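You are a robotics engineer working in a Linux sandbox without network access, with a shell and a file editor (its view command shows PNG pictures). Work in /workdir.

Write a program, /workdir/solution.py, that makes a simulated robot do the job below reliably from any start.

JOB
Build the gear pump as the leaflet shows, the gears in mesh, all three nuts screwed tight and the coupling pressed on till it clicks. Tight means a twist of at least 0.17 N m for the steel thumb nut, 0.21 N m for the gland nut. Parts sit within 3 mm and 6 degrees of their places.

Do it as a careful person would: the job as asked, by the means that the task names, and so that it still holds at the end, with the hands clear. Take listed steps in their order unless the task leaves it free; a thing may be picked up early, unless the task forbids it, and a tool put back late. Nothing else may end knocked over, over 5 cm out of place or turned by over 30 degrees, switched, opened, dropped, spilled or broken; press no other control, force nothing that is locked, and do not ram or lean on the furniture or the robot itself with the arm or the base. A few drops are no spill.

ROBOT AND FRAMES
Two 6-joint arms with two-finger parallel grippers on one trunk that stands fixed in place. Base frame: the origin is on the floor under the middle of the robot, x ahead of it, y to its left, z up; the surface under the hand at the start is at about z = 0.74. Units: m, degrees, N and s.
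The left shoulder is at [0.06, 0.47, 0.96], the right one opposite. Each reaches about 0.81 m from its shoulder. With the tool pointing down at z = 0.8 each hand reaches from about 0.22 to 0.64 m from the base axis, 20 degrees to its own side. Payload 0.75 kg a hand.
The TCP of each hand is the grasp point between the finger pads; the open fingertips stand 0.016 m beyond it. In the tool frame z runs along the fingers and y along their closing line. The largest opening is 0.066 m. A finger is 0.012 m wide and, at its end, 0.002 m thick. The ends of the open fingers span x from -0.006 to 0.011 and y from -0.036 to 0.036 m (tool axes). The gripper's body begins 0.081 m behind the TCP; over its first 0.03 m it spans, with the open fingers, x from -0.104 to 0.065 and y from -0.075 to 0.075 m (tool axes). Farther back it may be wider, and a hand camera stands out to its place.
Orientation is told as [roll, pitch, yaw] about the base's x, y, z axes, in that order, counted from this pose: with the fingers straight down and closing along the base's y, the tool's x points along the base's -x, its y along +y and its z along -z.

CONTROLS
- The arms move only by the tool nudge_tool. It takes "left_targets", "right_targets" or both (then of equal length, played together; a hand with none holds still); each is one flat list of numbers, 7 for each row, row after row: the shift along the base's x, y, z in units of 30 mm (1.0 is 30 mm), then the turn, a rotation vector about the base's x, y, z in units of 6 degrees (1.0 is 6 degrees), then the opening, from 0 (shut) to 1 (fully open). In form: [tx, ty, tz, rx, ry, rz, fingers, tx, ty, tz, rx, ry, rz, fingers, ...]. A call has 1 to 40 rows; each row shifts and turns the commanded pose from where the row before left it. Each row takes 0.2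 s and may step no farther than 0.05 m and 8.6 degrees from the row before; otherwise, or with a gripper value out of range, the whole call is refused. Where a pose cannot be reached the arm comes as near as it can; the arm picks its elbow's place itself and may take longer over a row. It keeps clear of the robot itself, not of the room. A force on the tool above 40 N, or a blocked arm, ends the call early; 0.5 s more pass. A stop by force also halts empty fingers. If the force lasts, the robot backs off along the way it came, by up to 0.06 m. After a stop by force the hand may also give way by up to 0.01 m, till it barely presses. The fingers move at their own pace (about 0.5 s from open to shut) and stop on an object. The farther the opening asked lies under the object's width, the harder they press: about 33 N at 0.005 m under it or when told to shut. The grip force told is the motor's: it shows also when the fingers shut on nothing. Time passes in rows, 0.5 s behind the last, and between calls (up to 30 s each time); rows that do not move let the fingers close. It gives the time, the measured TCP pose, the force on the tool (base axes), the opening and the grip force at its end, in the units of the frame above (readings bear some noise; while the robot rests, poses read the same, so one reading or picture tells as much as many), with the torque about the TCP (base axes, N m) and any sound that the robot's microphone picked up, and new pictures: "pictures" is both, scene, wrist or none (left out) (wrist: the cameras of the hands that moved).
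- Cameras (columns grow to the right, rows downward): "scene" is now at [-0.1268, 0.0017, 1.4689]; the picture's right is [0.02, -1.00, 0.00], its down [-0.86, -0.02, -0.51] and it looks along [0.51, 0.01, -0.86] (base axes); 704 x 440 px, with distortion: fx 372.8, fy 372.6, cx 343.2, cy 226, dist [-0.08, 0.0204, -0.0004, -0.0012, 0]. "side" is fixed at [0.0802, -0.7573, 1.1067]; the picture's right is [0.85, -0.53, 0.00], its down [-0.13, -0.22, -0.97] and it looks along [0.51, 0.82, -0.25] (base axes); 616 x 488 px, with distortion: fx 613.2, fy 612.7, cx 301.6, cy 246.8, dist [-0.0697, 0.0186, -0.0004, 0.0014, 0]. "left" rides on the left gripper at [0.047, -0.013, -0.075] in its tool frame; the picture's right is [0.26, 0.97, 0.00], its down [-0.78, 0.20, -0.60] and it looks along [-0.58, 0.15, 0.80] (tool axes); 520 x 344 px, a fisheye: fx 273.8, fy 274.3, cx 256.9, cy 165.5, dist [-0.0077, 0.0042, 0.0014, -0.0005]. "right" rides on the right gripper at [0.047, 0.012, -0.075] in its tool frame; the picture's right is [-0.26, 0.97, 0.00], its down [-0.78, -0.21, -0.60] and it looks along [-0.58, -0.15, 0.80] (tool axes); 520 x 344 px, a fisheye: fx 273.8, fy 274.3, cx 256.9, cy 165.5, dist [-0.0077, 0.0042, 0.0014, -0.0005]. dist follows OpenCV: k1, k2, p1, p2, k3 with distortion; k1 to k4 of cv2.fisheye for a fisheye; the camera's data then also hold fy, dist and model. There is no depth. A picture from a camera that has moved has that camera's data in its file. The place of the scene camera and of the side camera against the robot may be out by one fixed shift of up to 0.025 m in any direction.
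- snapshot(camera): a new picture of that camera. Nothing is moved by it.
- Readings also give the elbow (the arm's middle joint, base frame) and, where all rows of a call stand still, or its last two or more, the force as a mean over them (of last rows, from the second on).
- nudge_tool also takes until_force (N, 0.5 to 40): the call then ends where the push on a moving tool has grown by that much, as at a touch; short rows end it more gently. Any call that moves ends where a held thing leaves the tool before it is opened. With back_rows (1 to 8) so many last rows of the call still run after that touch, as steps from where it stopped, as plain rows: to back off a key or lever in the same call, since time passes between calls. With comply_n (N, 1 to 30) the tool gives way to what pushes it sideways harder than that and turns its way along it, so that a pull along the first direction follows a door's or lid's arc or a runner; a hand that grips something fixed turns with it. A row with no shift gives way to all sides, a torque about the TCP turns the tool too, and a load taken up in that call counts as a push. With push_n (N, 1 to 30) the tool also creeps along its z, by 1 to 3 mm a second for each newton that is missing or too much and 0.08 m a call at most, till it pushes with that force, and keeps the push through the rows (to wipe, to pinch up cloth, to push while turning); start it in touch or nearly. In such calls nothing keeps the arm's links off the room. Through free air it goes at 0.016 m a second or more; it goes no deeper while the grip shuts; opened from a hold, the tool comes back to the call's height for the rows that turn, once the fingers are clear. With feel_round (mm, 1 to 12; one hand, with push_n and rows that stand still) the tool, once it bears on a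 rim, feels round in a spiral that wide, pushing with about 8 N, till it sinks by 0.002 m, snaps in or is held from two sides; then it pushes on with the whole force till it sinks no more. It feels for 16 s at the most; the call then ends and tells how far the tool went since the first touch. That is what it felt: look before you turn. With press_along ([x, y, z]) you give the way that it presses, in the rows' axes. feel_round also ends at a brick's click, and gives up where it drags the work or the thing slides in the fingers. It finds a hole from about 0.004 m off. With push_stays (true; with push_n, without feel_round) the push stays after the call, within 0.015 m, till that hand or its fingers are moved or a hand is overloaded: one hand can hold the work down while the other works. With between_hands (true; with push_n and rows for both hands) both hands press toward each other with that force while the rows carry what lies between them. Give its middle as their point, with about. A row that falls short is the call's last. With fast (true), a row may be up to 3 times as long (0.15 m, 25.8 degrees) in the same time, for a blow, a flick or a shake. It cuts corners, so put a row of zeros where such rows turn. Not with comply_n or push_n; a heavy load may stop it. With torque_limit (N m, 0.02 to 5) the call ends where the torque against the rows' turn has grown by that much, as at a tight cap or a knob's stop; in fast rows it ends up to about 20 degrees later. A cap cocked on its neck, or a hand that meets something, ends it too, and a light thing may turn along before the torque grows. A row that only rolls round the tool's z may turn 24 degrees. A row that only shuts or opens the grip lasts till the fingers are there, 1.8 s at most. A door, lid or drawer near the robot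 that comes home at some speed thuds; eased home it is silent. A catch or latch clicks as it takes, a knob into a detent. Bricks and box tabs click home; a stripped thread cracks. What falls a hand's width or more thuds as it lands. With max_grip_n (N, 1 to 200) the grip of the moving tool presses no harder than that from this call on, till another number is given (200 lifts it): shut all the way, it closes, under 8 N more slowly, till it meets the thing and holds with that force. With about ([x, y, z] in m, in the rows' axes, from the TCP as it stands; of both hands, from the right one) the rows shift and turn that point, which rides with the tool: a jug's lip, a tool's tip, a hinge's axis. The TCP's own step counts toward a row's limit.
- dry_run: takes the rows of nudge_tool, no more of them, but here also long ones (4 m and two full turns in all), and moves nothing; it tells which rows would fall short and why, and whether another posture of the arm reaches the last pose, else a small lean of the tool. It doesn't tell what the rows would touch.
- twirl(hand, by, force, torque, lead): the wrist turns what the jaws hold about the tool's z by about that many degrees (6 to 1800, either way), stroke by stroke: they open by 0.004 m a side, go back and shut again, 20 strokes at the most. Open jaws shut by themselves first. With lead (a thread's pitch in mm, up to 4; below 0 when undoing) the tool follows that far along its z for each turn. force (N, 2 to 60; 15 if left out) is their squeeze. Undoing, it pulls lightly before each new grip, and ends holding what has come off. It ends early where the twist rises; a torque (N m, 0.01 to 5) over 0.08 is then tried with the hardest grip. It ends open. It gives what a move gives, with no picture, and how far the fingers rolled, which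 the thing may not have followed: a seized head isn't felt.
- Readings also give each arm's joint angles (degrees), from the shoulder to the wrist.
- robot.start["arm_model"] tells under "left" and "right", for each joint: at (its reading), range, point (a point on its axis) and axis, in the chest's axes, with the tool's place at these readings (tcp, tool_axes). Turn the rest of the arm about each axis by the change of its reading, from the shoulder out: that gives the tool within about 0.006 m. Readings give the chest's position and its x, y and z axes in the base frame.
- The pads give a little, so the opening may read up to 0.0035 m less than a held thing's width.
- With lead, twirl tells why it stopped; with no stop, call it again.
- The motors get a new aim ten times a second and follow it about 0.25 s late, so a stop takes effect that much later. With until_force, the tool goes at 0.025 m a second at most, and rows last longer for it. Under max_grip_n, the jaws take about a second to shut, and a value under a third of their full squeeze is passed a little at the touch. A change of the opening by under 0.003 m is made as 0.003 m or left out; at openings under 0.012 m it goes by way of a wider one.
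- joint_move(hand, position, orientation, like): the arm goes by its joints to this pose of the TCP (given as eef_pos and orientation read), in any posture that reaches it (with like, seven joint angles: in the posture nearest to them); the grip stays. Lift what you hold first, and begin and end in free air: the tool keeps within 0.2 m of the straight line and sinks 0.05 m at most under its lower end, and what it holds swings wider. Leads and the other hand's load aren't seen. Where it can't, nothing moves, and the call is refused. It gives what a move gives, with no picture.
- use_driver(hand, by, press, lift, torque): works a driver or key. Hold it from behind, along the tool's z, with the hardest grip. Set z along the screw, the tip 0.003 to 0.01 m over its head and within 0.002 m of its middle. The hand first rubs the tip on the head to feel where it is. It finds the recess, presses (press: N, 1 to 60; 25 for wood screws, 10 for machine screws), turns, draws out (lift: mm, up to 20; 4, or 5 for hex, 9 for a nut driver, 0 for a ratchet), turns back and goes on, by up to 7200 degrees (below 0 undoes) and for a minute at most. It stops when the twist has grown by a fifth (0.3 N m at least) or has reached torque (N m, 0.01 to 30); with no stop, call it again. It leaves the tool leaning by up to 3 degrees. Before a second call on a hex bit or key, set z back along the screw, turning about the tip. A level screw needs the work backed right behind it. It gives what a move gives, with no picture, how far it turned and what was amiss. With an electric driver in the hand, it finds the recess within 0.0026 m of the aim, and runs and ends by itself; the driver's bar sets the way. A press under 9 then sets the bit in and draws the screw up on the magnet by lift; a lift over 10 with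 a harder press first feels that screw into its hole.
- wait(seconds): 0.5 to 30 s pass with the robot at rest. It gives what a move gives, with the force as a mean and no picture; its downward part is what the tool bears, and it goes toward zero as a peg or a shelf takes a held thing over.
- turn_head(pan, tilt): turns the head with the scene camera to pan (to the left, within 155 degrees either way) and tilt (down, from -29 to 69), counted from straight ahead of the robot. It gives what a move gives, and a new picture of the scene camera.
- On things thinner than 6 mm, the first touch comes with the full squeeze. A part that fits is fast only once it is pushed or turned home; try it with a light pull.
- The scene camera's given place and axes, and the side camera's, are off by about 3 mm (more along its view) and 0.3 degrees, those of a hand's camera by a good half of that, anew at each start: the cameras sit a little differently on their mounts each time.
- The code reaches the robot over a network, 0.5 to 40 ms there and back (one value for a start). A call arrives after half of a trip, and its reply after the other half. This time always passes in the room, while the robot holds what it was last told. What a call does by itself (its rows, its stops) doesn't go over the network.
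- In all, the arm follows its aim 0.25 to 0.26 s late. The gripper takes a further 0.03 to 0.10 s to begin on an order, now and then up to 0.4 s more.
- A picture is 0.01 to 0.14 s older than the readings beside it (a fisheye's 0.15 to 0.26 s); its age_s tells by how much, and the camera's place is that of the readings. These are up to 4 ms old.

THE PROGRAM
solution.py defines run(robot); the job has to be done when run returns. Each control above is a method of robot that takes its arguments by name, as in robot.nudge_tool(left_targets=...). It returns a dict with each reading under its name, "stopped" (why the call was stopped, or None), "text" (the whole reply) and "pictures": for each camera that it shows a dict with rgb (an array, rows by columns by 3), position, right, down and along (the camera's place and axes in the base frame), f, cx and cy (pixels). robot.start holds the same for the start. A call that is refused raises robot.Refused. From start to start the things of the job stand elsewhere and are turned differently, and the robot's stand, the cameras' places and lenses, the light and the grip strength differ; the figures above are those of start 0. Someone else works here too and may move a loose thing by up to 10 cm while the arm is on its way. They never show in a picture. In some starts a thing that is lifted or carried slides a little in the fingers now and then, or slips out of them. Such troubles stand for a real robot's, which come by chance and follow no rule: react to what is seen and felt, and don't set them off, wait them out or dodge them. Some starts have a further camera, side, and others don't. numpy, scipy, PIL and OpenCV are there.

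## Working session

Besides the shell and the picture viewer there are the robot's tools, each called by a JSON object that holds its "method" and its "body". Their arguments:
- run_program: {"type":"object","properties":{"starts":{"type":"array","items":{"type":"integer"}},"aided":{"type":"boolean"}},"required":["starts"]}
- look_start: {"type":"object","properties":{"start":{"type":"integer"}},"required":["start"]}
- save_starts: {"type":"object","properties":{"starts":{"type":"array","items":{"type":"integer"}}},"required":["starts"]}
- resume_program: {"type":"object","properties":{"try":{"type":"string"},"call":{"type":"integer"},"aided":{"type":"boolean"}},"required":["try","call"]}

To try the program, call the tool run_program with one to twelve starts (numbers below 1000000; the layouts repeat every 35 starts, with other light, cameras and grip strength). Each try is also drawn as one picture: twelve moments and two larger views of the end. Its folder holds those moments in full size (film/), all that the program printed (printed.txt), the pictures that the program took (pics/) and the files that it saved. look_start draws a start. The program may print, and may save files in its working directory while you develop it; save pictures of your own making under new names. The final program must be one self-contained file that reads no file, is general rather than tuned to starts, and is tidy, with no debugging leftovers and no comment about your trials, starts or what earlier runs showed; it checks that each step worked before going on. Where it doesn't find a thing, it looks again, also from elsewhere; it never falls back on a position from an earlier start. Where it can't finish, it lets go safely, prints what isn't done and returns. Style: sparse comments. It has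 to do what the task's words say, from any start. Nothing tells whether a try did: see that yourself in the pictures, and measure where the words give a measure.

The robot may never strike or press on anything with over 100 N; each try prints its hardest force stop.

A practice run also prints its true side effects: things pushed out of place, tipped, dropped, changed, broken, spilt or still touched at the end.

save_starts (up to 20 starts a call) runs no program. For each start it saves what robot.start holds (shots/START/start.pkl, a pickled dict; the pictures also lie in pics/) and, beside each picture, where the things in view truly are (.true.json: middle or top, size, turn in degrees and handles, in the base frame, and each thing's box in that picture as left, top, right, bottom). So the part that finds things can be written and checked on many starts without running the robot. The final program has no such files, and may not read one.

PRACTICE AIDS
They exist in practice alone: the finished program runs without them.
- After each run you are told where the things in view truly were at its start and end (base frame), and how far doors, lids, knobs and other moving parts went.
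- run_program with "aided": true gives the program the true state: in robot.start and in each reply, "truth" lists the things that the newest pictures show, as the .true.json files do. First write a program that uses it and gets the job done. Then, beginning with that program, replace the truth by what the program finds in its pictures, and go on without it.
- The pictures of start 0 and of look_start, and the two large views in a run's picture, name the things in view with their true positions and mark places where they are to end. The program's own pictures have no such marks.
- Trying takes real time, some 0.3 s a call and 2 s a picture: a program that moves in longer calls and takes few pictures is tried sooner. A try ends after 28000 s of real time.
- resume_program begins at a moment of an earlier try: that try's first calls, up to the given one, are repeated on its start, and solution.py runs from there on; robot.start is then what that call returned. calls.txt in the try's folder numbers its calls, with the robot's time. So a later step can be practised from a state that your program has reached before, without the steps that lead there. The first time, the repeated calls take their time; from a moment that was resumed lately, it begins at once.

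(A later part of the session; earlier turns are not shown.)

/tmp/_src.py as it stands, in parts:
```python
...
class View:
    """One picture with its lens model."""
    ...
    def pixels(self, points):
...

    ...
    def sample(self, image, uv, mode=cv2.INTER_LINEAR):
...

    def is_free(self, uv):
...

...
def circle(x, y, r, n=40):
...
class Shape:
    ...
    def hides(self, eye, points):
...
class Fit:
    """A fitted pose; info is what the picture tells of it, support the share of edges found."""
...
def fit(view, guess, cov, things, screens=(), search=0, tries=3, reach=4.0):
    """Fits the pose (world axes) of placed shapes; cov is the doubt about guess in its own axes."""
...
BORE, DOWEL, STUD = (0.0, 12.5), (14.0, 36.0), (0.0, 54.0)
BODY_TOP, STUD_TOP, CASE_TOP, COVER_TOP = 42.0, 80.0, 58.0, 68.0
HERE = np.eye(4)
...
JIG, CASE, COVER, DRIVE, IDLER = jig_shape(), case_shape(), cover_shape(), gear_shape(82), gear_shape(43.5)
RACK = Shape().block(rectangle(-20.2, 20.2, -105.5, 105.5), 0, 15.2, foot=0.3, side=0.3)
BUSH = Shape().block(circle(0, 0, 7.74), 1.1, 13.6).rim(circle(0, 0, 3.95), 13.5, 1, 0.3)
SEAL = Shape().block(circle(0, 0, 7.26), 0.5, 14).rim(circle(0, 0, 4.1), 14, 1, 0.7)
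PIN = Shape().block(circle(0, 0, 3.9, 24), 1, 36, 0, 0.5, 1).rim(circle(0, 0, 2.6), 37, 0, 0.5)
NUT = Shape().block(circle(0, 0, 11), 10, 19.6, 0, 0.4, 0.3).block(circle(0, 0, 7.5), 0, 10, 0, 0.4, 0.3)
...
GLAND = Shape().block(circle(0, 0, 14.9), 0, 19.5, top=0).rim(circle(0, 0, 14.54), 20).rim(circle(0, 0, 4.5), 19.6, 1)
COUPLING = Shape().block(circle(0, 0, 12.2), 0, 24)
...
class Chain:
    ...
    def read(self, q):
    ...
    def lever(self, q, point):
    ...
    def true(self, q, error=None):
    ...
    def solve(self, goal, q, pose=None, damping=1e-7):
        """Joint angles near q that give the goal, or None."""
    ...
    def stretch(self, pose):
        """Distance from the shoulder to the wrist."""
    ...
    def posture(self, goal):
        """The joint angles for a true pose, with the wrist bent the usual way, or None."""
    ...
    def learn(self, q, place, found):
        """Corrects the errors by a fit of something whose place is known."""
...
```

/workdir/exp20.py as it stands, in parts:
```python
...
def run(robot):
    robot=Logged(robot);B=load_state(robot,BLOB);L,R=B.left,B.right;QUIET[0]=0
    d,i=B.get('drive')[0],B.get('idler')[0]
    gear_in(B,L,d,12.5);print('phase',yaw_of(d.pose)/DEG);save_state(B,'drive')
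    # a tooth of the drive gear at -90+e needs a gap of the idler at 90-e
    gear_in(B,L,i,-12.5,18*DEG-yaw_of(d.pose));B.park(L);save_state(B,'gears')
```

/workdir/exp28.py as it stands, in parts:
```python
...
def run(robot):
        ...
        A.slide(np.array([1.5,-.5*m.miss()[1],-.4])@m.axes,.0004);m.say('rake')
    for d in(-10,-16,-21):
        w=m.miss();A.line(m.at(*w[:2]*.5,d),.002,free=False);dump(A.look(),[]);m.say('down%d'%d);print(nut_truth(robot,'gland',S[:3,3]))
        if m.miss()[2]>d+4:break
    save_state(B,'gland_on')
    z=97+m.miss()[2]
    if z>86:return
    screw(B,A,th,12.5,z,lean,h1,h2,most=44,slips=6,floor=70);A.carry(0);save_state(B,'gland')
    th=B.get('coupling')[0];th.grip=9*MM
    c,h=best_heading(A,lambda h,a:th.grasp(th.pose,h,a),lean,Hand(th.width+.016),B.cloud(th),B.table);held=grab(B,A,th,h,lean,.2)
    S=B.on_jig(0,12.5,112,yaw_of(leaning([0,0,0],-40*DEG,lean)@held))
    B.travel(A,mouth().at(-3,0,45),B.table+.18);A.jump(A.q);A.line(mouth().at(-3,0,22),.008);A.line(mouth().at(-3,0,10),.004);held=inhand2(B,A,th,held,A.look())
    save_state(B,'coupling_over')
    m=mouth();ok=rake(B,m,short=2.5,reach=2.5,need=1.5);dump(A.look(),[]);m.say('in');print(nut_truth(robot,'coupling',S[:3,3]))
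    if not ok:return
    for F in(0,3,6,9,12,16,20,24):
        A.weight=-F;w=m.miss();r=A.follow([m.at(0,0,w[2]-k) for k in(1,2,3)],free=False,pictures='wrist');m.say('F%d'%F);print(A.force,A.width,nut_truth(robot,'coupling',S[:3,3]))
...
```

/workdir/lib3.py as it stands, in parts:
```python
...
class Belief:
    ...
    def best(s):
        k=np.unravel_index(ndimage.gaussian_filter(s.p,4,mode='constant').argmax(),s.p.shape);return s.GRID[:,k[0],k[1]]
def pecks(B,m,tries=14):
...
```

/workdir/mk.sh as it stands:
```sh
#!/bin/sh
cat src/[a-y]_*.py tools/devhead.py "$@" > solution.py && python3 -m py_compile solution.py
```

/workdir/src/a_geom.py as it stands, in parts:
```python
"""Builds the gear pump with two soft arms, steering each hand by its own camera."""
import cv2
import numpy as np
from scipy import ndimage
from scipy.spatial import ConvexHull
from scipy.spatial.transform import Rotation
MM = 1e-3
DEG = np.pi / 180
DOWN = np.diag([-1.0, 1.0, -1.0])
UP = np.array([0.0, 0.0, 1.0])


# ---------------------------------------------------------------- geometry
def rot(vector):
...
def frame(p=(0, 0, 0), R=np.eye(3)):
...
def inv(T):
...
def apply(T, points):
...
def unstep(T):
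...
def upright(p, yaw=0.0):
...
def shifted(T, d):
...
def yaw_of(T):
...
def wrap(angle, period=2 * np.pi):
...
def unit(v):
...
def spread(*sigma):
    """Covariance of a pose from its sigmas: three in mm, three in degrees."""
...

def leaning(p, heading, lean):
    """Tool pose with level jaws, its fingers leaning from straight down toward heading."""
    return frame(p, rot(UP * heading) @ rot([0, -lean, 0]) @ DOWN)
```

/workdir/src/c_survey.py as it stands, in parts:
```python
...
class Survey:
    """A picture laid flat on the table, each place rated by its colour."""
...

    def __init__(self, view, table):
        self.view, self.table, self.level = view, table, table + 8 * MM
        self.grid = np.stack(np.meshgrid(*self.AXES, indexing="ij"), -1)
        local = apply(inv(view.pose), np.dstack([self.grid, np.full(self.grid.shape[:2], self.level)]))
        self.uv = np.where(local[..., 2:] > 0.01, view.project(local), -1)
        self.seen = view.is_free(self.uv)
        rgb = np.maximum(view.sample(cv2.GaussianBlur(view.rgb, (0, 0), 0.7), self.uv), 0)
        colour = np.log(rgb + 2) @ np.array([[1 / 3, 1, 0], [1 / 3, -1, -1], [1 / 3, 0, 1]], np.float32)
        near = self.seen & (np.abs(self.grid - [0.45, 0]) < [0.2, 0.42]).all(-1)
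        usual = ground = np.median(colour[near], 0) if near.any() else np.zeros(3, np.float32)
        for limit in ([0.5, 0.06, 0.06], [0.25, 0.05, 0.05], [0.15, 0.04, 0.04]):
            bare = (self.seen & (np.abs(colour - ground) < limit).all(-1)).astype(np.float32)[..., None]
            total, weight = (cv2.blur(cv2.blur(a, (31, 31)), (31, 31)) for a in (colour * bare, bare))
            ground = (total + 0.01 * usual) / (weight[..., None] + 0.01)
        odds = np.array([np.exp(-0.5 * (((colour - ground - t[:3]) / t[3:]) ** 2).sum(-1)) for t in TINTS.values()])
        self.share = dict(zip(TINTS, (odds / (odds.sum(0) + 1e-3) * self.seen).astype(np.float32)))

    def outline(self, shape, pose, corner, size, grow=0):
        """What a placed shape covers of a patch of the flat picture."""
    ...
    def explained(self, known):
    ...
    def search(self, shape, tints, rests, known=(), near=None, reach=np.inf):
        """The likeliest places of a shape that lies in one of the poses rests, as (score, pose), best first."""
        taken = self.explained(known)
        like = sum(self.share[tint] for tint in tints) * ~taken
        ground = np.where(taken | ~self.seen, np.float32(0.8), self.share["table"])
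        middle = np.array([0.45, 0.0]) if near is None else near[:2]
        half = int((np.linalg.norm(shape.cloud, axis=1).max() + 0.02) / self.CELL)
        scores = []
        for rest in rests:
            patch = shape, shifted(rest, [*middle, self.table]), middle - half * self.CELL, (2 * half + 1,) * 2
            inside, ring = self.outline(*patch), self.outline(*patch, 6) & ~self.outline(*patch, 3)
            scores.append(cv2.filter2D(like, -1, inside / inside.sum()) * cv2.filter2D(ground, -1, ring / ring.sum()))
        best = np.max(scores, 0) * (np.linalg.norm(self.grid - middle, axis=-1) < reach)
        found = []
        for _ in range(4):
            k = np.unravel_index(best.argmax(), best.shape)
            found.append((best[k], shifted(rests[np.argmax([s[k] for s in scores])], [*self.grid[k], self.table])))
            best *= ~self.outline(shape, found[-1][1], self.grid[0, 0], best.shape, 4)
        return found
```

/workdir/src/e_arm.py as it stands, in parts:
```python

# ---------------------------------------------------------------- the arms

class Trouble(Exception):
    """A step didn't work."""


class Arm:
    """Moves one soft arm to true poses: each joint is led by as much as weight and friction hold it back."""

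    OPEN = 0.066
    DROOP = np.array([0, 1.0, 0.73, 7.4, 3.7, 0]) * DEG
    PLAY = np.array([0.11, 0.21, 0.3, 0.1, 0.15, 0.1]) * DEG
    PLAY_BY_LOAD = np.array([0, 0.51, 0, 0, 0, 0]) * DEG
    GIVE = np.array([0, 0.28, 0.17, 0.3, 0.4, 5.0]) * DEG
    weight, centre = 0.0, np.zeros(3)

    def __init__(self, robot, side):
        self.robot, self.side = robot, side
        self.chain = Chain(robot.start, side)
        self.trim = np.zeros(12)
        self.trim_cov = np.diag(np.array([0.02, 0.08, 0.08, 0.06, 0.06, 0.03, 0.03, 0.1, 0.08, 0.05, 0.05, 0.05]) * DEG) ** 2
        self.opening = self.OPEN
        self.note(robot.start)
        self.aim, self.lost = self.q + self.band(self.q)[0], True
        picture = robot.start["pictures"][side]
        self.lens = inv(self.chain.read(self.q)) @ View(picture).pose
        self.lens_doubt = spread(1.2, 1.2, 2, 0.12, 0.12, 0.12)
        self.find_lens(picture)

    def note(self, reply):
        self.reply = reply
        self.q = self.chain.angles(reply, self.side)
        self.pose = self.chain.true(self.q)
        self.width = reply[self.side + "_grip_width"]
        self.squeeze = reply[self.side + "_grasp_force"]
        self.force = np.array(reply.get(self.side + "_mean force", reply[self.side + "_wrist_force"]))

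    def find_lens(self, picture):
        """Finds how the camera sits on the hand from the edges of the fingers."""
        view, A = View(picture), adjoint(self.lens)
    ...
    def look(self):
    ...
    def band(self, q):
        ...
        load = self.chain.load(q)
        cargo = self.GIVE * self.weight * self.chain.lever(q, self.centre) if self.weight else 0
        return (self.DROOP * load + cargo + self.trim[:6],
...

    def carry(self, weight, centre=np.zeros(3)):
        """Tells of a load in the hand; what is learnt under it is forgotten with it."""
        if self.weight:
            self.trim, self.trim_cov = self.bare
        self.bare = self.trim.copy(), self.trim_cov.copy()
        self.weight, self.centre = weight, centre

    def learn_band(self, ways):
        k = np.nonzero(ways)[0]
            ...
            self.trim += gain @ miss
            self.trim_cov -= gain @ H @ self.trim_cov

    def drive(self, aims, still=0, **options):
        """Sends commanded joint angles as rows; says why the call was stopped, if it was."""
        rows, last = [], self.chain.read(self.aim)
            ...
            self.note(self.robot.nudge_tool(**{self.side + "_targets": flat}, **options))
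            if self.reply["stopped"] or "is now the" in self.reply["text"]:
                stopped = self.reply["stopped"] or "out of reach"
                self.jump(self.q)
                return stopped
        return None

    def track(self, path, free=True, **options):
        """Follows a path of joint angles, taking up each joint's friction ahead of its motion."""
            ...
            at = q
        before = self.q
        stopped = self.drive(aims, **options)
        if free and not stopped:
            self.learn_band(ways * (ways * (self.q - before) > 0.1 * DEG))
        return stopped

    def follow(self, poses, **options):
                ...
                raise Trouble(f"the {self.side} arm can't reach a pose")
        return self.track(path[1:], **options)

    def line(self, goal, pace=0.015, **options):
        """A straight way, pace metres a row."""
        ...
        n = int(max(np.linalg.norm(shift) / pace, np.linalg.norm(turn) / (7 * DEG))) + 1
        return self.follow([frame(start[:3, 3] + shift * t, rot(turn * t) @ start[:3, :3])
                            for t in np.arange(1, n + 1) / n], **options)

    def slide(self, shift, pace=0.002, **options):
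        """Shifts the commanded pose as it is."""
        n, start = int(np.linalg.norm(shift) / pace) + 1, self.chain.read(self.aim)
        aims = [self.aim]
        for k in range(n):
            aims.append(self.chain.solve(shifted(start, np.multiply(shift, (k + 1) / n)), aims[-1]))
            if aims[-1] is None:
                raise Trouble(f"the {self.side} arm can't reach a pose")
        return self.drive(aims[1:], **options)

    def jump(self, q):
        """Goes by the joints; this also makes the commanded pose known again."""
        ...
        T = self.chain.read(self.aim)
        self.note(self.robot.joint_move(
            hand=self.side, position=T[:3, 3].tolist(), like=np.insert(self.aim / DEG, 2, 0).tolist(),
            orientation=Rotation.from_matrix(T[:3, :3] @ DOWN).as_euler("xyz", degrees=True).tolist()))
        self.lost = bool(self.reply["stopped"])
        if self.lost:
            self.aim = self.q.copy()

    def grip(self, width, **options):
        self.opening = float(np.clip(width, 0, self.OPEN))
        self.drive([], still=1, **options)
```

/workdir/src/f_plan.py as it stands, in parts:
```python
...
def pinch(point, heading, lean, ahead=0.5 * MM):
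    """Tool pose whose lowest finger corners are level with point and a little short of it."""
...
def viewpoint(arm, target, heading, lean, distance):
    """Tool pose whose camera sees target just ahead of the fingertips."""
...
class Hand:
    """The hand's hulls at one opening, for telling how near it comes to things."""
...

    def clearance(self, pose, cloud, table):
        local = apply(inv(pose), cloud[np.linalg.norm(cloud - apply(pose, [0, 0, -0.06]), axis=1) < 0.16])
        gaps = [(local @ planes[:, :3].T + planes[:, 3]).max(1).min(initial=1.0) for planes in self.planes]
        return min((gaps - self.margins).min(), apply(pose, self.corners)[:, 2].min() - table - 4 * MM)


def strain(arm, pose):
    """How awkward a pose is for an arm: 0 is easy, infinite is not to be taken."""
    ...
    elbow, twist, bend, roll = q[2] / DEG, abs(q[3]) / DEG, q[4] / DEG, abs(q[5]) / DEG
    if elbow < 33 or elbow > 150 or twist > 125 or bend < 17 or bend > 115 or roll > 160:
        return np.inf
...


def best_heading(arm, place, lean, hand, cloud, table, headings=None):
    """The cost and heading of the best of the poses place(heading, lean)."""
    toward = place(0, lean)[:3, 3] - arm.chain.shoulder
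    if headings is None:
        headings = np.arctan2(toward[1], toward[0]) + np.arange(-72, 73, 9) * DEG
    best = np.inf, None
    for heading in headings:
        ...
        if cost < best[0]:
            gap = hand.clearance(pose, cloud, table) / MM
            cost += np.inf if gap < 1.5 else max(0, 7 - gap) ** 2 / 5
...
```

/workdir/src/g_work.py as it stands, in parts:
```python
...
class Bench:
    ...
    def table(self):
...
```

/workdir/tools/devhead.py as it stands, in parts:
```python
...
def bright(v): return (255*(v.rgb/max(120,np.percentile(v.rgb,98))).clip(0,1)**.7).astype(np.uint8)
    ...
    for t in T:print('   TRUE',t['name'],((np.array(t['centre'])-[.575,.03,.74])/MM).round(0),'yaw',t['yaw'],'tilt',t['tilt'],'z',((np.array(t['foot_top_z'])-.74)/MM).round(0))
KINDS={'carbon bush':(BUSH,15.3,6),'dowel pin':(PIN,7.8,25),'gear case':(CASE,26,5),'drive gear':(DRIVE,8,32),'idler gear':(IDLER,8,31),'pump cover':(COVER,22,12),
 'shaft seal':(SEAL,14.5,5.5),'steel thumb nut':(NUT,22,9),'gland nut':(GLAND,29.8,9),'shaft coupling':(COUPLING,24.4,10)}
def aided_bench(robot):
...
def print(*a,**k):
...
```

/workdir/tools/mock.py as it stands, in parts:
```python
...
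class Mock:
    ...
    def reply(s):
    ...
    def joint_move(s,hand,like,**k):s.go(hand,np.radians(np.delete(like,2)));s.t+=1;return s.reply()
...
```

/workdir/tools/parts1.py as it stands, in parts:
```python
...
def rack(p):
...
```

```bash
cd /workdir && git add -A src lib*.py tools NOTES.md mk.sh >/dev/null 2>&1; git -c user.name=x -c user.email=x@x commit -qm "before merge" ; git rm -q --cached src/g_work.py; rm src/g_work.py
python3 - <<'E'
import re
def sub(f,a,b,n=1):
    s=open(f).read();assert a in s,(f,a);open(f,'w').write(s.replace(a,b,n))
sub('src/a_geom.py','import cv2\n','import re\n\nimport cv2\n')
sub('src/a_geom.py','import ConvexHull','import ConvexHull, cKDTree')
sub('src/a_geom.py','UP = np.array([0.0, 0.0, 1.0])\n','UP = np.array([0.0, 0.0, 1.0])\nTABLE = 0.74\n')
sub('src/a_geom.py','def leaning(','''def turned(T, point, vector):
    return frame(point, rot(vector)) @ frame(-point) @ T


def heading_of(tool):
    return np.arctan2(-tool[0, 1], tool[1, 1])


def bearing(d):
    return np.arctan2(d[1], d[0])


def leaning(''')
# arm
sub('src/e_arm.py','''    """A step didn't work."""
''','''    """A step didn't work."""


class Slipped(Trouble):
    """The fingers have lost what they held."""
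''')
sub('src/e_arm.py','''    weight, centre = 0.0, np.zeros(3)

''','''
''')
sub('src/e_arm.py','''        self.opening = self.OPEN
''','''        self.opening, self.span, self.parked, self.clicked = self.OPEN, 0.0, False, False
        self.weight, self.push, self.centre, self.bare = 0.0, 0.0, np.zeros(3), None
''')
sub('src/e_arm.py','''        self.squeeze = reply[self.side + "_grasp_force"]
''','')
sub('src/e_arm.py','''reply[self.side + "_wrist_force"]))
''','''reply[self.side + "_wrist_force"]))
        self.twist = reply[self.side + "_moment"][2]
        self.clicked |= bool(re.search(r"heard:.*(snap|click)", reply.get("text", "")))
''')
sub('src/e_arm.py','''self.GIVE * self.weight * self.chain.lever(q, self.centre) if self.weight else 0''','''self.GIVE * (self.weight - self.push) * self.chain.lever(q, self.centre)''')
sub('src/e_arm.py','''        """Tells of a load in the hand; what is learnt under it is forgotten with it."""
        if self.weight:
            self.trim, self.trim_cov = self.bare
        self.bare = self.trim.copy(), self.trim_cov.copy()
        self.weight, self.centre = weight, centre
''','''        """Tells of a load in the hand; what is learnt under a heavy one is forgotten with it."""
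        if self.weight > HEAVY:
            self.trim, self.trim_cov, self.chain.error, self.chain.cov = self.bare
        if weight > HEAVY:
            self.bare = [a.copy() for a in (self.trim, self.trim_cov, self.chain.error, self.chain.cov)]
            self.chain.cov[14:, 14:] += spread(0.4, 0.4, 0.4, 0.1, 0.1, 0.1)
        self.weight, self.push, self.centre = weight, 0.0, centre
        self.pose = self.chain.true(self.q)
''')
sub('src/e_arm.py','''# ---------------------------------------------------------------- the arms

''','''# ---------------------------------------------------------------- the arms

HEAVY = 2.0


''')
sub('src/e_arm.py','''            self.trim_cov -= gain @ H @ self.trim_cov
''','''            self.trim_cov -= gain @ H @ self.trim_cov
        elif len(k):
            self.trim_cov[k, k] += (0.3 * miss) ** 2
''')
sub('src/e_arm.py','''rows; says why the call was stopped, if it was."""''','''rows."""''')
sub('src/e_arm.py','''            if self.reply["stopped"] or "is now the" in self.reply["text"]:
                stopped = self.reply["stopped"] or "out of reach"
                self.jump(self.q)
                return stopped
        return None
''','''            stopped = self.reply["stopped"] or ("is now the" in self.reply["text"] and "out of reach")
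            if stopped:
                self.jump(self.q)
            if self.width < self.span - 4 * MM:
                raise Slipped(f"the {self.side} hand holds nothing")
            if stopped:
                raise Trouble(stopped)
''')
sub('src/e_arm.py','''        stopped = self.drive(aims, **options)
        if free and not stopped:
            self.learn_band(ways * (ways * (self.q - before) > 0.1 * DEG))
        return stopped
''','''        self.drive(aims, **options)
        if free:
            self.learn_band(ways * (ways * (self.q - before) > 0.1 * DEG))
''')
sub('src/e_arm.py','return self.track(path','self.track(path')
sub('src/e_arm.py','''        return self.follow([frame(start[:3, 3] + shift * t, rot(turn * t) @ start[:3, :3])
                            for t in np.arange(1, n + 1) / n], **options)
''','''        self.follow([frame(start[:3, 3] + shift * t, rot(turn * t) @ start[:3, :3])
                     for t in np.arange(1, n + 1) / n], **options)

    def rise(self, height, pace=0.005, back=0.0):
        self.line(shifted(self.pose, UP * height - self.pose[:3, 2] * back), pace)

    def descend(self, goal, gain=0.6, pace=0.004):
        """Goes on down to goal's height, mending part of the sideways miss."""
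        self.slide((goal[:3, 3] - self.pose[:3, 3]) * [gain, gain, 1], pace)
''')
sub('src/e_arm.py','return self.drive(aims[1:]','self.drive(aims[1:]')
sub('src/e_arm.py','''        self.note(self.robot.joint_move(
            hand=self.side, position=T[:3, 3].tolist(), like=np.insert(self.aim / DEG, 2, 0).tolist(),
            orientation=Rotation.from_matrix(T[:3, :3] @ DOWN).as_euler("xyz", degrees=True).tolist()))
        self.lost = bool(self.reply["stopped"])
        if self.lost:
''','''        try:
            self.note(self.robot.joint_move(
                hand=self.side, position=T[:3, 3].tolist(), like=np.insert(self.aim / DEG, 2, 0).tolist(),
                orientation=Rotation.from_matrix(T[:3, :3] @ DOWN).as_euler("xyz", degrees=True).tolist()))
            self.lost = bool(self.reply["stopped"])
        except self.robot.Refused:
            self.lost = True
        if self.lost:
''')
sub('src/e_arm.py','''    def grip(self, width, **options):
        self.opening = float(np.clip(width, 0, self.OPEN))
        self.drive([], still=1, **options)
''','''    def open(self, width):
        self.opening, self.span = min(width, self.OPEN), 0.0
        self.drive([], still=1)

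    def shut(self, span):
        """Shuts on something that wide, and from then on checks that it is still there."""
        self.opening, self.span = 0.0, span
        self.drive([], still=1)
        if self.width > span + 4 * MM:
            raise Slipped(f"the {self.side} hand has caught something else")
''')
sub('src/f_plan.py','twist > 125','twist > 150')
sub('src/f_plan.py','def clearance(self, pose, cloud, table)','def clearance(self, pose, cloud)')
sub('src/f_plan.py','- table - 4','- TABLE - 4')
sub('src/f_plan.py','hand, cloud, table, headings','hand, cloud, headings')
sub('src/f_plan.py','clearance(pose, cloud, table)','clearance(pose, cloud)')
sub('src/f_plan.py','''    toward = place(0, lean)[:3, 3] - arm.chain.shoulder
    if headings is None:
        headings = np.arctan2(toward[1], toward[0]) + np.arange(-72, 73, 9) * DEG
''','''    if headings is None:
        headings = bearing(place(0, lean)[:3, 3] - arm.chain.shoulder) + np.arange(-72, 73, 6) * DEG
''')
sub('src/c_survey.py','''    def __init__(self, view, table):
        self.view, self.table, self.level = view, table, table + 8 * MM
''','''    def __init__(self, view):
        self.view, self.level = view, TABLE + 8 * MM
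''')
sub('src/c_survey.py','self.table','TABLE',9)
sub('src/c_survey.py','np.float32(0.8)','np.float32(1)')
sub('src/c_survey.py','''            scores.append(cv2.filter2D(like, -1, inside / inside.sum()) * cv2.filter2D(ground, -1, ring / ring.sum()))''','''            filled, apart = (cv2.filter2D(a, -1, b / b.sum()) for a, b in ((like, inside), (ground, ring)))
            scores.append(filled * apart ** 3)''')
E
cat >> src/c_survey.py <<'E'

    def board(self, known):
        """Points of the biggest thing that rises behind the work, taken as a wall that leans back a little."""
        other = self.seen & (self.share["table"] < 0.3) & (self.grid[..., 0] > 0.4) & ~self.explained(known)
        labels, n = ndimage.label(ndimage.binary_opening(ndimage.binary_closing(other, iterations=2), iterations=5))
        region = labels == 1 + np.argmax(np.bincount(labels.ravel(), minlength=2)[1:])
        foot = np.array([self.grid[column.argmax(), k] for k, column in enumerate(region.T) if k % 4 == 0 and column.any()])
        return np.array([[x + 0.2 * z, y, TABLE + z] for x, y in foot for z in np.arange(0, 0.27, 0.01)]).reshape(-1, 3)
E
cat > src/g_bench.py <<'E'


# ---------------------------------------------------------------- the bench

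def yaws(gap):
    return [upright([0, 0, 0], a * DEG) for a in np.arange(-90, 90, gap)]


def best_fit(fits):
    return max(fits, key=lambda f: f.count * f.support)


class Thing:
    """Something on the table. Exact things serve to correct the arms; doubt is in mm."""

    tints, spin, exact, loose = (), 0.01, False, False

    def __init__(self, shape, pose=None):
        self.shape, self.pose, self.doubt = shape, pose, 6.0

    def where(self):
        return self.pose


class Bench:
    """Both arms and what is known of the things."""

    def __init__(self, robot):
        self.robot = robot
        self.left, self.right = Arm(robot, "left"), Arm(robot, "right")
        self.jig, self.rack = Thing(JIG), Thing(RACK)
        self.jig.exact = True
        self.things = [self.jig, self.rack]
        self.board, self.eye_shift = np.zeros((0, 3)), np.zeros(3)

    def other(self, arm):
        return self.left if arm is self.right else self.right

    def placed(self, *but):
        return [(t.shape, t.pose) for t in self.things if t not in but and t.pose is not None]

    def cloud(self, *but):
        return np.vstack([self.board] + [apply(pose, shape.cloud) for shape, pose in self.placed(*but)])

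    def screens(self, view, *but):
        around = [(t.shape, t.where()) for t in self.things if t not in but and t.where() is not None]
        return [(shape, pose) for shape, pose in around if np.linalg.norm(pose[:3, 3] - view.pose[:3, 3]) < 0.3]

    def travel(self, arm, goal, hang=0.0):
        """Rises, crosses over everything and comes to rest at or above goal; hang is the load's depth under the tool."""
        self.park(self.other(arm))
        top = max([apply(pose, shape.cloud)[:, 2].max() for shape, pose in self.placed()], default=0)
        self.cross(arm, goal, max(TABLE + 0.15, top + max(hang, 0.015) + 0.03))

    def park(self, arm):
        if not arm.parked:
            self.cross(arm, leaning([0.3, np.sign(arm.chain.shoulder[1]) * 0.42, 1.0], 0, 0), TABLE + 0.17)
            arm.parked = True

    def cross(self, arm, goal, level):
        def raised(pose):
            pose = shifted(pose, UP * max(0, level - pose[2, 3]))
            while arm.chain.stretch(pose) > 0.594:
                pose = shifted(pose, unit(arm.chain.shoulder - pose[:3, 3]) * [1, 1, 0] * 0.002)
            return pose

        arm.parked = False
        if arm.pose[2, 3] < level - 0.01:
            arm.line(raised(arm.pose), 0.025)
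        if arm.lost:
            arm.jump(arm.q)
        start, end = arm.q, arm.chain.posture(raised(goal))
        if end is None:
            raise Trouble(f"the {arm.side} arm can't reach a pose")
        way = [arm.chain.true(start + (end - start) * t) for t in np.linspace(0, 1, 6)]
        n = int(sum(max(np.linalg.norm(d[:3]) / 0.028, np.linalg.norm(d[3:]) / (6 * DEG))
                    for d in (unstep(inv(a) @ b) for a, b in zip(way, way[1:])))) + 2
        t = np.arange(1, n + 1) / n
        arm.follow([raised(arm.chain.true(start + (end - start) * s)) for s in (t + 3 * t ** 2 - 2 * t ** 3) / 2])
        if arm.weight < HEAVY:
            arm.jump(arm.q)

    def overlook(self, arm, point, turn=0.0, lean=15.0, distance=0.19):
        """A picture of point from above; turn and lean are in degrees."""
        heading = bearing(point - arm.chain.shoulder) + turn * DEG
        self.travel(arm, viewpoint(arm, point, heading, lean * DEG, distance))
        return arm.look()

    def scenes(self):
        """Pictures of the scene camera with the arms out of its way."""
        self.park(self.left)
        self.park(self.right)
        for pan, tilt in ((0, 48), (15, 56), (-15, 42)):
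            view = View(self.robot.turn_head(pan=pan, tilt=tilt)["pictures"]["scene"])
            view.pose = shifted(view.pose, self.eye_shift)
            yield view

    def find_fixtures(self):
        for view in self.scenes():
            guess = Survey(view).search(JIG, ["blue"], yaws(6))[0][1]
            found = best_fit(fit(view, guess @ upright([0, 0, 0], a), spread(5, 5, 15, 0.3, 0.3, 4), [(JIG, HERE)],
                                 search=4, reach=3) for a in (0, np.pi))
            if found.support < 0.5:
                continue
            sunk = UP * (TABLE - found.pose[2, 3])
            self.eye_shift, view.pose = self.eye_shift + sunk, shifted(view.pose, sunk)
            self.jig.pose = upright(found.pose[:3, 3] + sunk, yaw_of(found.pose))
            sight = Survey(view)
            score, guess = sight.search(RACK, ["grey", "brass"], yaws(4), self.placed())[0]
            if score > 0.2:
                pose = fit(view, guess, spread(4, 4, 0.5, 0.2, 0.2, 3), [(RACK, HERE)], search=3, reach=2).pose
                gears = sight.grid[sight.outline(RACK, pose, sight.grid[0, 0], sight.seen.shape, 8) & (sight.share["brass"] > 0.5)]
                flipped = ((gears - pose[:2, 3]) @ pose[:2, 1]).sum() < 0
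                self.rack.pose = upright([*pose[:2, 3], TABLE], yaw_of(pose) + np.pi * flipped)
                return sight
        raise Trouble("the jig and the rack aren't seen")

    def see_jig(self, arm, view):
        """Corrects the arm's errors by a picture of the jig and of what sits on it."""
        place, exact = self.jig.pose, [t for t in self.things if t.exact]
        things, screens = [(t.shape, inv(place) @ t.pose) for t in exact], self.screens(view, *exact)
        doubt = arm.chain.doubt(arm.q, place)[1]
        cov = 4 * doubt + spread(0.5, 0.5, 0.5, 0.2, 0.2, 0.2)
        if np.trace(doubt[:3, :3]) > (4 * MM) ** 2:
            blue = Survey(view).search(JIG, ["blue"], [upright([0, 0, 0], yaw_of(place))], near=place[:3, 3], reach=0.09)
            found = best_fit(fit(view, guess, cov, things, screens, 55, 8, 6) for guess in (place, blue[0][1]))
        else:
            found = fit(view, place, cov, things, screens, 8, 2)
        found = fit(view, found.pose, spread(5, 5, 5, 2, 2, 2), things, screens, reach=3)
        if found.support < 0.55 or found.count < 20:
            return False
        arm.chain.learn(arm.q, place, found)
        arm.pose = arm.chain.true(arm.q)
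        view.pose = arm.pose @ arm.lens
        return True

    def calibrate(self, arm):
        side, seen = np.sign(arm.chain.shoulder[1]), 0
        for turn, lean, distance in ((0, 8, 0.22), (30, 14, 0.2), (-32, 20, 0.19), (0, -8, 0.2), (0, 30, 0.17)) * 2:
            seen += self.see_jig(arm, self.overlook(arm, apply(self.jig.pose, UP * 0.03), side * turn, lean, distance))
            if seen == 5:
                return
        raise Trouble(f"the {arm.side} hand's camera doesn't see the jig")

    def spot(self, view, thing, guesses=None, least=0.45):
        """Finds a standing thing anew in a hand's picture."""
        search = int(min(2.5 * thing.doubt * MM * view.focal[0] / np.linalg.norm(thing.pose[:3, 3] - view.pose[:3, 3]), 36))
        cov = spread(thing.doubt, thing.doubt, 0.7, 0.2, 0.2, thing.spin * min(thing.doubt, 3))
        found = best_fit(fit(view, guess, cov, [(thing.shape, HERE)], self.screens(view, thing), search, 4)
                         for guess in guesses or [thing.pose])
        if found.support < least or found.count < 12:
            return False
        thing.pose, thing.doubt = found.pose, 1.0
        return True

    def survey(self, sight, parts):
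        """Finds loose parts by their colour and outline."""
        known = self.placed(*parts)
        for part in sorted(parts, key=lambda p: -len(p.shape.cloud)):
            pose = part.pick_out(sight, known)
            if pose is None or part.pose is None or np.linalg.norm(pose[:3, 3] - part.pose[:3, 3]) > 0.012:
                part.pose, part.doubt = pose, 6.0
            if pose is not None:
                known.append((part.shape, pose))

    def refresh(self):
        self.survey(Survey(next(self.scenes())), [t for t in self.things if t.loose])

    def seek(self, part):
        """Looks for a part with the scene camera, then with each hand from above."""
        for view in self.scenes():
            self.survey(Survey(view), [t for t in self.things if t.loose])
            if part.pose is not None:
                return
        for arm, x, y in ((self.left, 0.6, 0.15), (self.left, 0.6, 0.36), (self.left, 0.4, 0.15),
                          (self.right, 0.6, -0.1), (self.right, 0.4, -0.15)):
            self.survey(Survey(self.overlook(arm, np.array([x, y, TABLE]), 0, 5, 0.3)), [part])
            if part.pose is not None:
                return
        raise Trouble(f"the {part.name} isn't seen")

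    def free_spots(self, part, gap):
        """Places on the table's bare middle that lie at least gap from everything else."""
        grid = np.mgrid[0.3:0.6:0.015, -0.36:0.36:0.015].reshape(2, -1).T
        return grid[cKDTree(self.cloud(part)[:, :2]).query(grid)[0] > gap]
E
cat > src/h_handling.py <<'E'


# ---------------------------------------------------------------- handling a part

class Mouth:
    """Where a point of a held part is to go in; offsets in mm are along the way in, across it and up."""

    def __init__(self, part, place, way=None):
        self.part, self.arm, self.place = part, part.arm, place
        self.target = apply(place, np.multiply(part.lead, MM))
        out = rot(UP * (bearing(self.target - self.arm.chain.shoulder) if way is None else way))[:, 0]
        self.axes = np.array([out, np.cross(UP, out), UP])
        self.tilt = self.axes[1] * part.tilt * DEG

    def at(self, *offset, tilt=1.0, yaw=0.0):
        pose = turned(turned(self.place, self.target, UP * yaw), self.target, self.tilt * tilt)
        return shifted(pose, np.array(offset) @ self.axes * MM) @ inv(self.part.held)

    def miss(self):
        return self.axes @ (apply(self.part.where(), np.multiply(self.part.lead, MM)) - self.target) / MM

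    def rake(self, side):
        """Lands short of the mouth and draws the part over it till it drops in."""
        arm, short, dip = self.arm, self.part.short, self.part.dip
        arm.line(self.at(-short - 0.7, side, 4), 0.003)
        aside = side - 0.5 * (self.miss()[1] - side)
        arm.follow([self.at(-short + 0.1 * k, aside, 4 - 1.75 * k) for k in range(1, 5)], free=False)
        for _ in range(int((short + 6) / 1.5)):
            x, y, z = self.miss()
            if z < -dip or x > 2.5:
                break
            arm.slide(np.array([1.5, 0.5 * (side - y), -0.4]) @ self.axes * MM, 0.0004)
        x, y, z = self.miss()
        if -2.5 < z < -0.8:
            arm.follow([self.at(x, y, z - k) for k in (3, 4, 5)], free=False)
        return self.miss()[2] < -1.5

    def hanging(self, offset, shoulder):
        """The pose at offset, pitched so that the shoulder, which can't lift a heavy part out here, stays put."""
        chain, pose, point = self.arm.chain, self.at(*offset), self.target + np.array(offset) @ self.axes * MM
        angles = [chain.solve(turned(pose, point, self.axes[1] * t * DEG), self.arm.q, chain.true) for t in (0, 1)]
        if angles[0] is None or angles[1] is None:
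            return pose
        pitch = np.clip((shoulder - angles[0][1]) / (angles[1][1] - angles[0][1]), -3, 3)
        return turned(pose, point, self.axes[1] * pitch * DEG)

    def peck(self, tries=16):
        """Sets the part down again and again, each time where the mouth is likeliest to be."""
        arm, grid, bias = self.arm, np.mgrid[-4:4.1:0.2, -4:4.1:0.2], np.zeros(2)
        odds = sum(share * np.exp(-(grid ** 2).sum(0) / 2 / s ** 2) / s ** 2 for share, s in ((0.8, 0.7), (0.2, 1.8)))
        rest = arm.chain.solve(self.at(-0.5, 0, 1), arm.q, arm.chain.true)[1]
        for _ in range(tries):
            aim = grid.reshape(2, -1)[:, ndimage.gaussian_filter(odds, 4, mode="constant").argmax()] + bias
            shoulder = max(arm.q[1], rest)
            for up in (4, 7, 10):
                miss = self.miss()
                way = [*miss[:2], max(miss[2], 2)], [*(miss[:2] + aim) / 2, up], [*aim, up]
                arm.follow([self.hanging(offset, shoulder) for offset in way], free=False)
                if self.miss()[2] > 1.5:
                    break
            shoulder = max(arm.q[1], rest)
            arm.follow([self.hanging([*aim, z], shoulder) for z in np.linspace(self.miss()[2], -6, 6)[1:]], free=False)
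            miss = self.miss()
            if -2.5 < miss[2] < -1 or miss[2] > 1.2:
                arm.follow([self.hanging([*miss[:2], z], shoulder) for z in (-7, -9)], free=False)
                miss = self.miss()
            if miss[2] < -2.5:
                return True
            odds *= 1 - 0.85 / (1 + np.exp((np.hypot(grid[0] - miss[0], grid[1] - miss[1]) - 1.2) / 0.15))
            bias += 0.4 * (aim - bias - miss[:2])
        return False

    def sink(self, depth, stride=6.0):
        """Sets the part upright and lowers it by up to depth; says how deep it got."""
        x, y, z = self.miss()
        if self.part.tilt:
            self.arm.follow([self.at(x * t, y * t, max(z - 4 + 3 * t, -depth - 1), tilt=t)
                             for t in np.linspace(1, 0, 6)[1:]], free=False)
        z = self.miss()[2]
        for level in np.linspace(z, -depth, max(1, int(np.ceil((depth + z) / stride)) + 1))[1:]:
            x, y, z = self.miss()
            if z > level + stride + 4.5:
                break
            self.arm.line(self.at(0.7 * x, 0.7 * y, level, tilt=0), 0.002, free=False)
        return -self.miss()[2]


class Part(Thing):
    """A round part. In mm: the jaws span width, their tips stand grip over its foot, and it is led in by its point
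    lead, which lands short of the mouth; drop is from there to its seat, of which it is lowered by depth."""

    lead, tilt, short, dip = (0, 0, 0), 0.0, 2.5, 1.0
    handle, period, gap, play, loose = (0, 0), None, 7.0, 2.5, True

    def __init__(self, bench, arm, seat):
        super().__init__(self.shape)
        self.bench, self.arm, self.seat = bench, arm, bench.jig.pose @ frame(np.multiply(seat, MM))
        self.held = self.carrier = self.heading = self.lean = None
        bench.things.append(self)

    def where(self):
        return self.pose if self.held is None else self.carrier.pose @ self.held

    def grasp(self, pose, heading, lean):
        return pinch(apply(pose, np.array([*self.handle, self.grip]) * MM), heading, lean)

    def pick_out(self, sight, known):
        found = sight.search(self.shape, self.tints, [HERE], known)
        if self.pose is not None:
            found.sort(key=lambda f: -f[0] * (1 + (np.linalg.norm(f[1][:3, 3] - self.pose[:3, 3]) < 0.012)))
        return found[0][1] if found[0][0] > 0.15 else None

    def takes(self, arm, pose, lean, cloud, headings=None):
        return best_heading(arm, lambda h, a: self.grasp(pose, h, a), lean, hand((self.width + 12) * MM), cloud, headings)

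    def puts(self, lean, cloud):
        """Costs and headings for the hand at the seat, cheapest first."""
        low, found = shifted(self.seat, UP * max(0, self.drop - self.depth) * MM), []
        for heading in bearing(low[:3, 3] - self.arm.chain.shoulder) + np.arange(-56, 57, 4) * DEG:
            cost = best_heading(self.arm, lambda h, a: self.grasp(low, h, a), lean,
                                hand((self.width + self.gap) * MM), cloud, [heading])[0]
            if cost < np.inf:
                over = self.grasp(shifted(self.seat, UP * self.drop * MM), heading, lean - self.tilt * DEG)
                found.append((cost + strain(self.arm, over), heading))
        return sorted(f for f in found if f[0] < np.inf)

    def plan(self, pose):
        """The cost, the lean and the two headings for taking the part from pose to its seat."""
        cloud, best = self.bench.cloud(self), (np.inf, None, None, None)
        for lean in np.multiply(self.leans, DEG):
            for put, heading in self.puts(lean, cloud)[:8 if self.period else 1]:
                headings = None
                if self.period:
                    headings = heading + wrap(yaw_of(pose) - yaw_of(self.seat), self.period) + np.arange(-3, 5) * self.period
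                cost, take = self.takes(self.arm, pose, lean, cloud, headings) if put < best[0] else (np.inf, None)
                best = min(best, (put + 0.5 * cost, lean, take, heading), key=lambda b: b[0])
        return best

    def fetch(self):
        if self.pose is None:
            self.bench.seek(self)
        if self.loose and self.plan(self.pose)[0] == np.inf:
            self.relay()
        cost, self.lean, take, self.heading = self.plan(self.pose)
        if cost == np.inf:
            raise Trouble(f"the {self.name} can't be reached")
        self.take(self.arm, take, self.lean)
        self.lift()

    def relay(self):
        """Stands the part where its own arm can take it."""
        bench = self.bench
        bench.refresh()
        if self.pose is None:
            raise Trouble(f"the {self.name} isn't seen")
        cloud, spots = bench.cloud(self), bench.free_spots(self, 0.045)
        for arm in (bench.other(self.arm), self.arm):
            far = np.max([np.linalg.norm(spots - a.chain.shoulder[:2], axis=1) for a in (arm, self.arm)], 0)
            for lean in np.array([35, 40, 25, 45]) * DEG:
                cost, take = self.takes(arm, self.pose, lean, cloud)
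                for spot in spots[np.argsort(np.abs(far - 0.55))[:12]] if cost < np.inf else ():
                    place = upright([*spot, TABLE])
                    cost, put = self.takes(arm, place, lean, cloud)
                    if cost < np.inf and self.plan(place)[0] < np.inf:
                        self.take(arm, take, lean)
                        self.lift()
                        return self.put_down(spot, put, lean)
        raise Trouble(f"the {self.name} can't be reached")

    def sight(self, view):
        if not self.bench.spot(view, self):
            self.pose = None
            raise Trouble(f"the {self.name} isn't where it was")

    def take(self, arm, heading, lean, opening=16.0):
        bench, turn = self.bench, heading - yaw_of(self.pose)

        def over(height, back=0.0):
            pose = self.grasp(self.pose, yaw_of(self.pose) + turn, lean)
            return shifted(pose, UP * height - pose[:3, 2] * back)

        self.carrier, arm.opening = arm, min((self.width + opening) * MM, arm.OPEN)
        bench.travel(arm, over(0, 0.03))
        arm.line(over(0.028, 0.035), 0.02)
        view = arm.look()
        self.sight(view)
        for thing in bench.things:
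            if thing.loose and thing.pose is not None and 0 < np.linalg.norm(thing.pose[:3, 3] - self.pose[:3, 3]) < 0.07:
                bench.spot(view, thing)
        if hand((self.width + 12) * MM).clearance(over(0), bench.cloud(self)) < 0:
            raise Trouble(f"something stands too near the {self.name}")
        arm.line(over(0.03))
        arm.line(over(0.016), 0.005)
        self.sight(arm.look())
        arm.descend(over(0))
        if arm.pose[2, 3] > over(1.5 * MM)[2, 3]:
            arm.descend(over(0), pace=0.002)
        bench.spot(arm.look(), self)
        arm.shut(self.width * MM)
        self.note_grip()
        self.pose = None

    def note_grip(self):
        self.held = self.centred(inv(self.carrier.pose) @ self.pose)

    def centred(self, held):
        """The jaws centre a round part and set it parallel to themselves."""
        pivot = frame(UP * (self.grip + 4) * MM)
        T = held @ pivot
        return frame(T[:3, 3] * [1, 0, 1], rot(np.cross(T[:3, 2], unit(T[:3, 2] * [1, 0, 1]))) @ T[:3, :3]) @ inv(pivot)

    def lift(self):
        self.carrier.carry(self.weight, apply(self.held, UP * 0.008))
        self.carrier.rise(0.02)
        self.carrier.rise(0.03, 0.015)
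        self.review(self.carrier.look())

    def review(self, view):
        """Measures how the part sits in the fingers, in which it may have slid."""
        arm, pivot = self.carrier, frame(np.array([*self.handle, self.grip + 4]) * MM)
        guess, things, screens = self.where() @ pivot, [(self.shape, inv(pivot))], self.bench.screens(view, self)
        axes = np.kron(np.eye(2), guess[:3, :3].T @ rot(UP * heading_of(arm.pose)))
        near, far = (fit(view, guess, axes @ spread(*sigma, self.spin) @ axes.T, things, screens, *search)
                     for sigma, search in (((0.5, 0.3, 0.5, 1, 5), (4, 3)), ((3, 0.3, 4, 1, 8), (22, 5))))
        found = far if far.support > near.support + 0.1 else near
        if found.support > 0.35:
            self.held = self.centred(inv(arm.pose) @ found.pose @ inv(pivot))

    def travel(self, goal):
        self.bench.travel(self.carrier, goal, self.carrier.pose[2, 3] - self.where()[2, 3])

    def put_down(self, spot, heading, lean):
        arm = self.carrier
        place = upright([*spot, TABLE], yaw_of(leaning([0, 0, 0], heading, lean) @ self.held))
        self.travel(place @ inv(self.held))
        arm.line(shifted(place, UP * 0.025) @ inv(self.held))
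        self.review(arm.look())
        arm.line(shifted(place, UP * 0.01) @ inv(self.held), 0.005)
        arm.descend(shifted(place, UP * -1.5 * MM) @ inv(self.held), pace=0.003)
        self.release(upright([*self.where()[:2, 3], TABLE], yaw_of(self.where())), 12.0)
        self.doubt = 3.0

    def release(self, pose, gap):
        arm, self.held, self.pose = self.carrier, None, pose
        arm.open((self.width + gap) * MM)
        arm.carry(0)
        arm.rise(0.016, 0.004)
        arm.rise(0.012, 0.012, 0.025)

    def mouth(self, attempt=0):
        yaw = yaw_of(leaning([0, 0, 0], self.heading, self.lean) @ self.held)
        return Mouth(self, upright(self.seat[:3, 3] + UP * self.drop * MM, yaw), self.heading if self.tilt else None)

    def hover(self, mouth, *offset, pace=0.004):
        self.arm.line(mouth.at(*offset), pace)
        view = self.arm.look()
        self.bench.see_jig(self.arm, view)
        self.review(view)

    def insert(self):
        """Brings the held part into its mouth."""
        self.travel(self.mouth().at(-3, 0, 45))
        self.hover(self.mouth(), -3, 0, 28, pace=0.012)
        for attempt, side in enumerate((0, 0, 0.9, -0.9, 1.8, -1.8)):
            mouth = self.mouth(attempt)
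            self.arm.line(mouth.at(-self.short - 1, side, 18), 0.005)
            self.hover(mouth, -self.short - 1, side, 10)
            if mouth.rake(side) and mouth.sink(self.depth) > self.enough:
                return mouth
            self.arm.rise(max(0, 8 - mouth.miss()[2]) * MM, 0.003)
        raise Trouble(f"the {self.name} doesn't go on")

    def put_on(self):
        self.insert()
        self.release(upright(self.seat[:3, 3], yaw_of(self.where())), self.gap)

    def height(self, view, most=16.0):
        """How far the part stands over its seat, in mm, or None where it isn't seen there."""
        screens, yaw = self.bench.screens(view, self), yaw_of(self.seat if self.pose is None else self.pose)
        found = max((fit(view, upright(self.seat[:3, 3] + UP * z * MM, yaw), spread(0.6, 0.6, 1, 0.6, 0.6, 2 * self.spin),
                         [(self.shape, HERE)], screens, reach=2.5) for z in np.arange(0, most, 1.5)),
                    key=lambda f: f.support * f.count / (f.count + 10))
        if found.support < 0.4 or found.count < 8:
            return None
        self.pose = found.pose
        return (found.pose[2, 3] - self.seat[2, 3]) / MM

    def seated(self):
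        """Whether the camera shows the part in its seat; None if it doesn't show it."""
        for turn in (None, 15, -20):
            view = self.arm.look() if turn is None else self.bench.overlook(self.arm, self.seat[:3, 3], turn, 28, 0.17)
            self.bench.see_jig(self.arm, view)
            height = self.height(view)
            if height is not None and height < self.play:
                return True
        return None if height is None else False

    def finish(self):
        self.pose, self.loose = upright(self.seat[:3, 3], yaw_of(self.pose)), False

    def mount(self):
        """Fetches the part and puts it on, till it is found in its seat."""
        for _ in range(7):
            try:
                if self.held is None:
                    self.fetch()
                elif self.carrier is not self.arm:
                    self.set_aside()
                    continue
                self.put_on()
                if self.seated() is not False:
                    return self.finish()
            except Slipped as trouble:
                print(f"{self.name}: {trouble}")
                at_seat = self.held is not None and np.linalg.norm((self.where() - self.seat)[:2, 3]) < 0.02
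                self.release(None if self.held is not None else self.pose, 14.0)
                if at_seat and self.seated():
                    return self.finish()
            except Trouble as trouble:
                print(f"{self.name}: {trouble}")
        raise Trouble(f"the {self.name} couldn't be put on")

    def set_aside(self):
        arm, cloud, spots = self.carrier, self.bench.cloud(self), self.bench.free_spots(self, 0.045)
        lean = np.arccos(-(inv(self.held))[2, 2])
        for spot in spots[np.argsort(np.linalg.norm(spots - self.where()[:2, 3], axis=1))[::5]]:
            cost, heading = self.takes(arm, upright([*spot, TABLE]), lean, cloud)
            if cost < np.inf:
                return self.put_down(spot, heading, lean)
        raise Trouble(f"there's no room for the {self.name}")
E
cat > src/i_parts.py <<'E'


# ---------------------------------------------------------------- the parts

class Bush(Part):
    name, shape, tints, width, grip, weight, leans = "bush", BUSH, ["black"], 15.3, 6, 0.05, (42,)
    drop, depth, enough, tilt, short, dip = 14, 4.5, 2.5, 8, 3.5, 2.5

    def height(self, view, most=16.0):
        """A seated bush darkens its bore and leaves the face round it bright."""
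        def shade(radius):
            ring = apply(self.seat, np.c_[circle(0, 0, radius), np.full(40, self.drop)] * MM)
            hidden = np.any([shape.hides(apply(inv(pose), view.pose[:3, 3]), apply(inv(pose), ring))
                             for shape, pose in self.bench.screens(view, self)], 0)
            uv = view.pixels(ring)
            return view.sample(view.rgb, uv).mean(1)[view.is_free(uv) & ~hidden]

        inside, outside = shade(5.8), shade(10.0)
        if min(len(inside), len(outside)) < 25:
            return None
        if np.percentile(inside, 80) < 0.45 * np.median(outside) < np.percentile(outside, 8):
            self.pose = self.seat
            return 0.0
        return super().height(view, most)


class Racked(Part):
    """A part that waits in the rack."""

    tilt, short, loose, width, gap = 4, 2.0, False, 8.0, 6.0

    def __init__(self, bench, arm, seat, slot):
        super().__init__(bench, arm, seat)
        self.slot = frame(np.multiply(slot, MM))
        self.pose = bench.rack.pose @ self.slot

    def sight(self, view):
        self.bench.spot(view, self)


class Pin(Racked):
    name, shape, grip, weight, leans = "dowel pin", PIN, 18, 0.15, (34, 38, 42)
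    drop, depth, enough, play = 14, 13, 7, 3.0


class Gear(Racked):
    weight, leans, spin = 0.8, (34, 38, 42, 45), 1.5
    lead, drop, depth, enough = (0, 0, 11), 17, 19, 11

    def find_teeth(self, view):
        return self.bench.spot(view, self, [self.pose @ upright([0, 0, 0], a * DEG) for a in (0, 9, 18, 27)])


class DriveGear(Gear):
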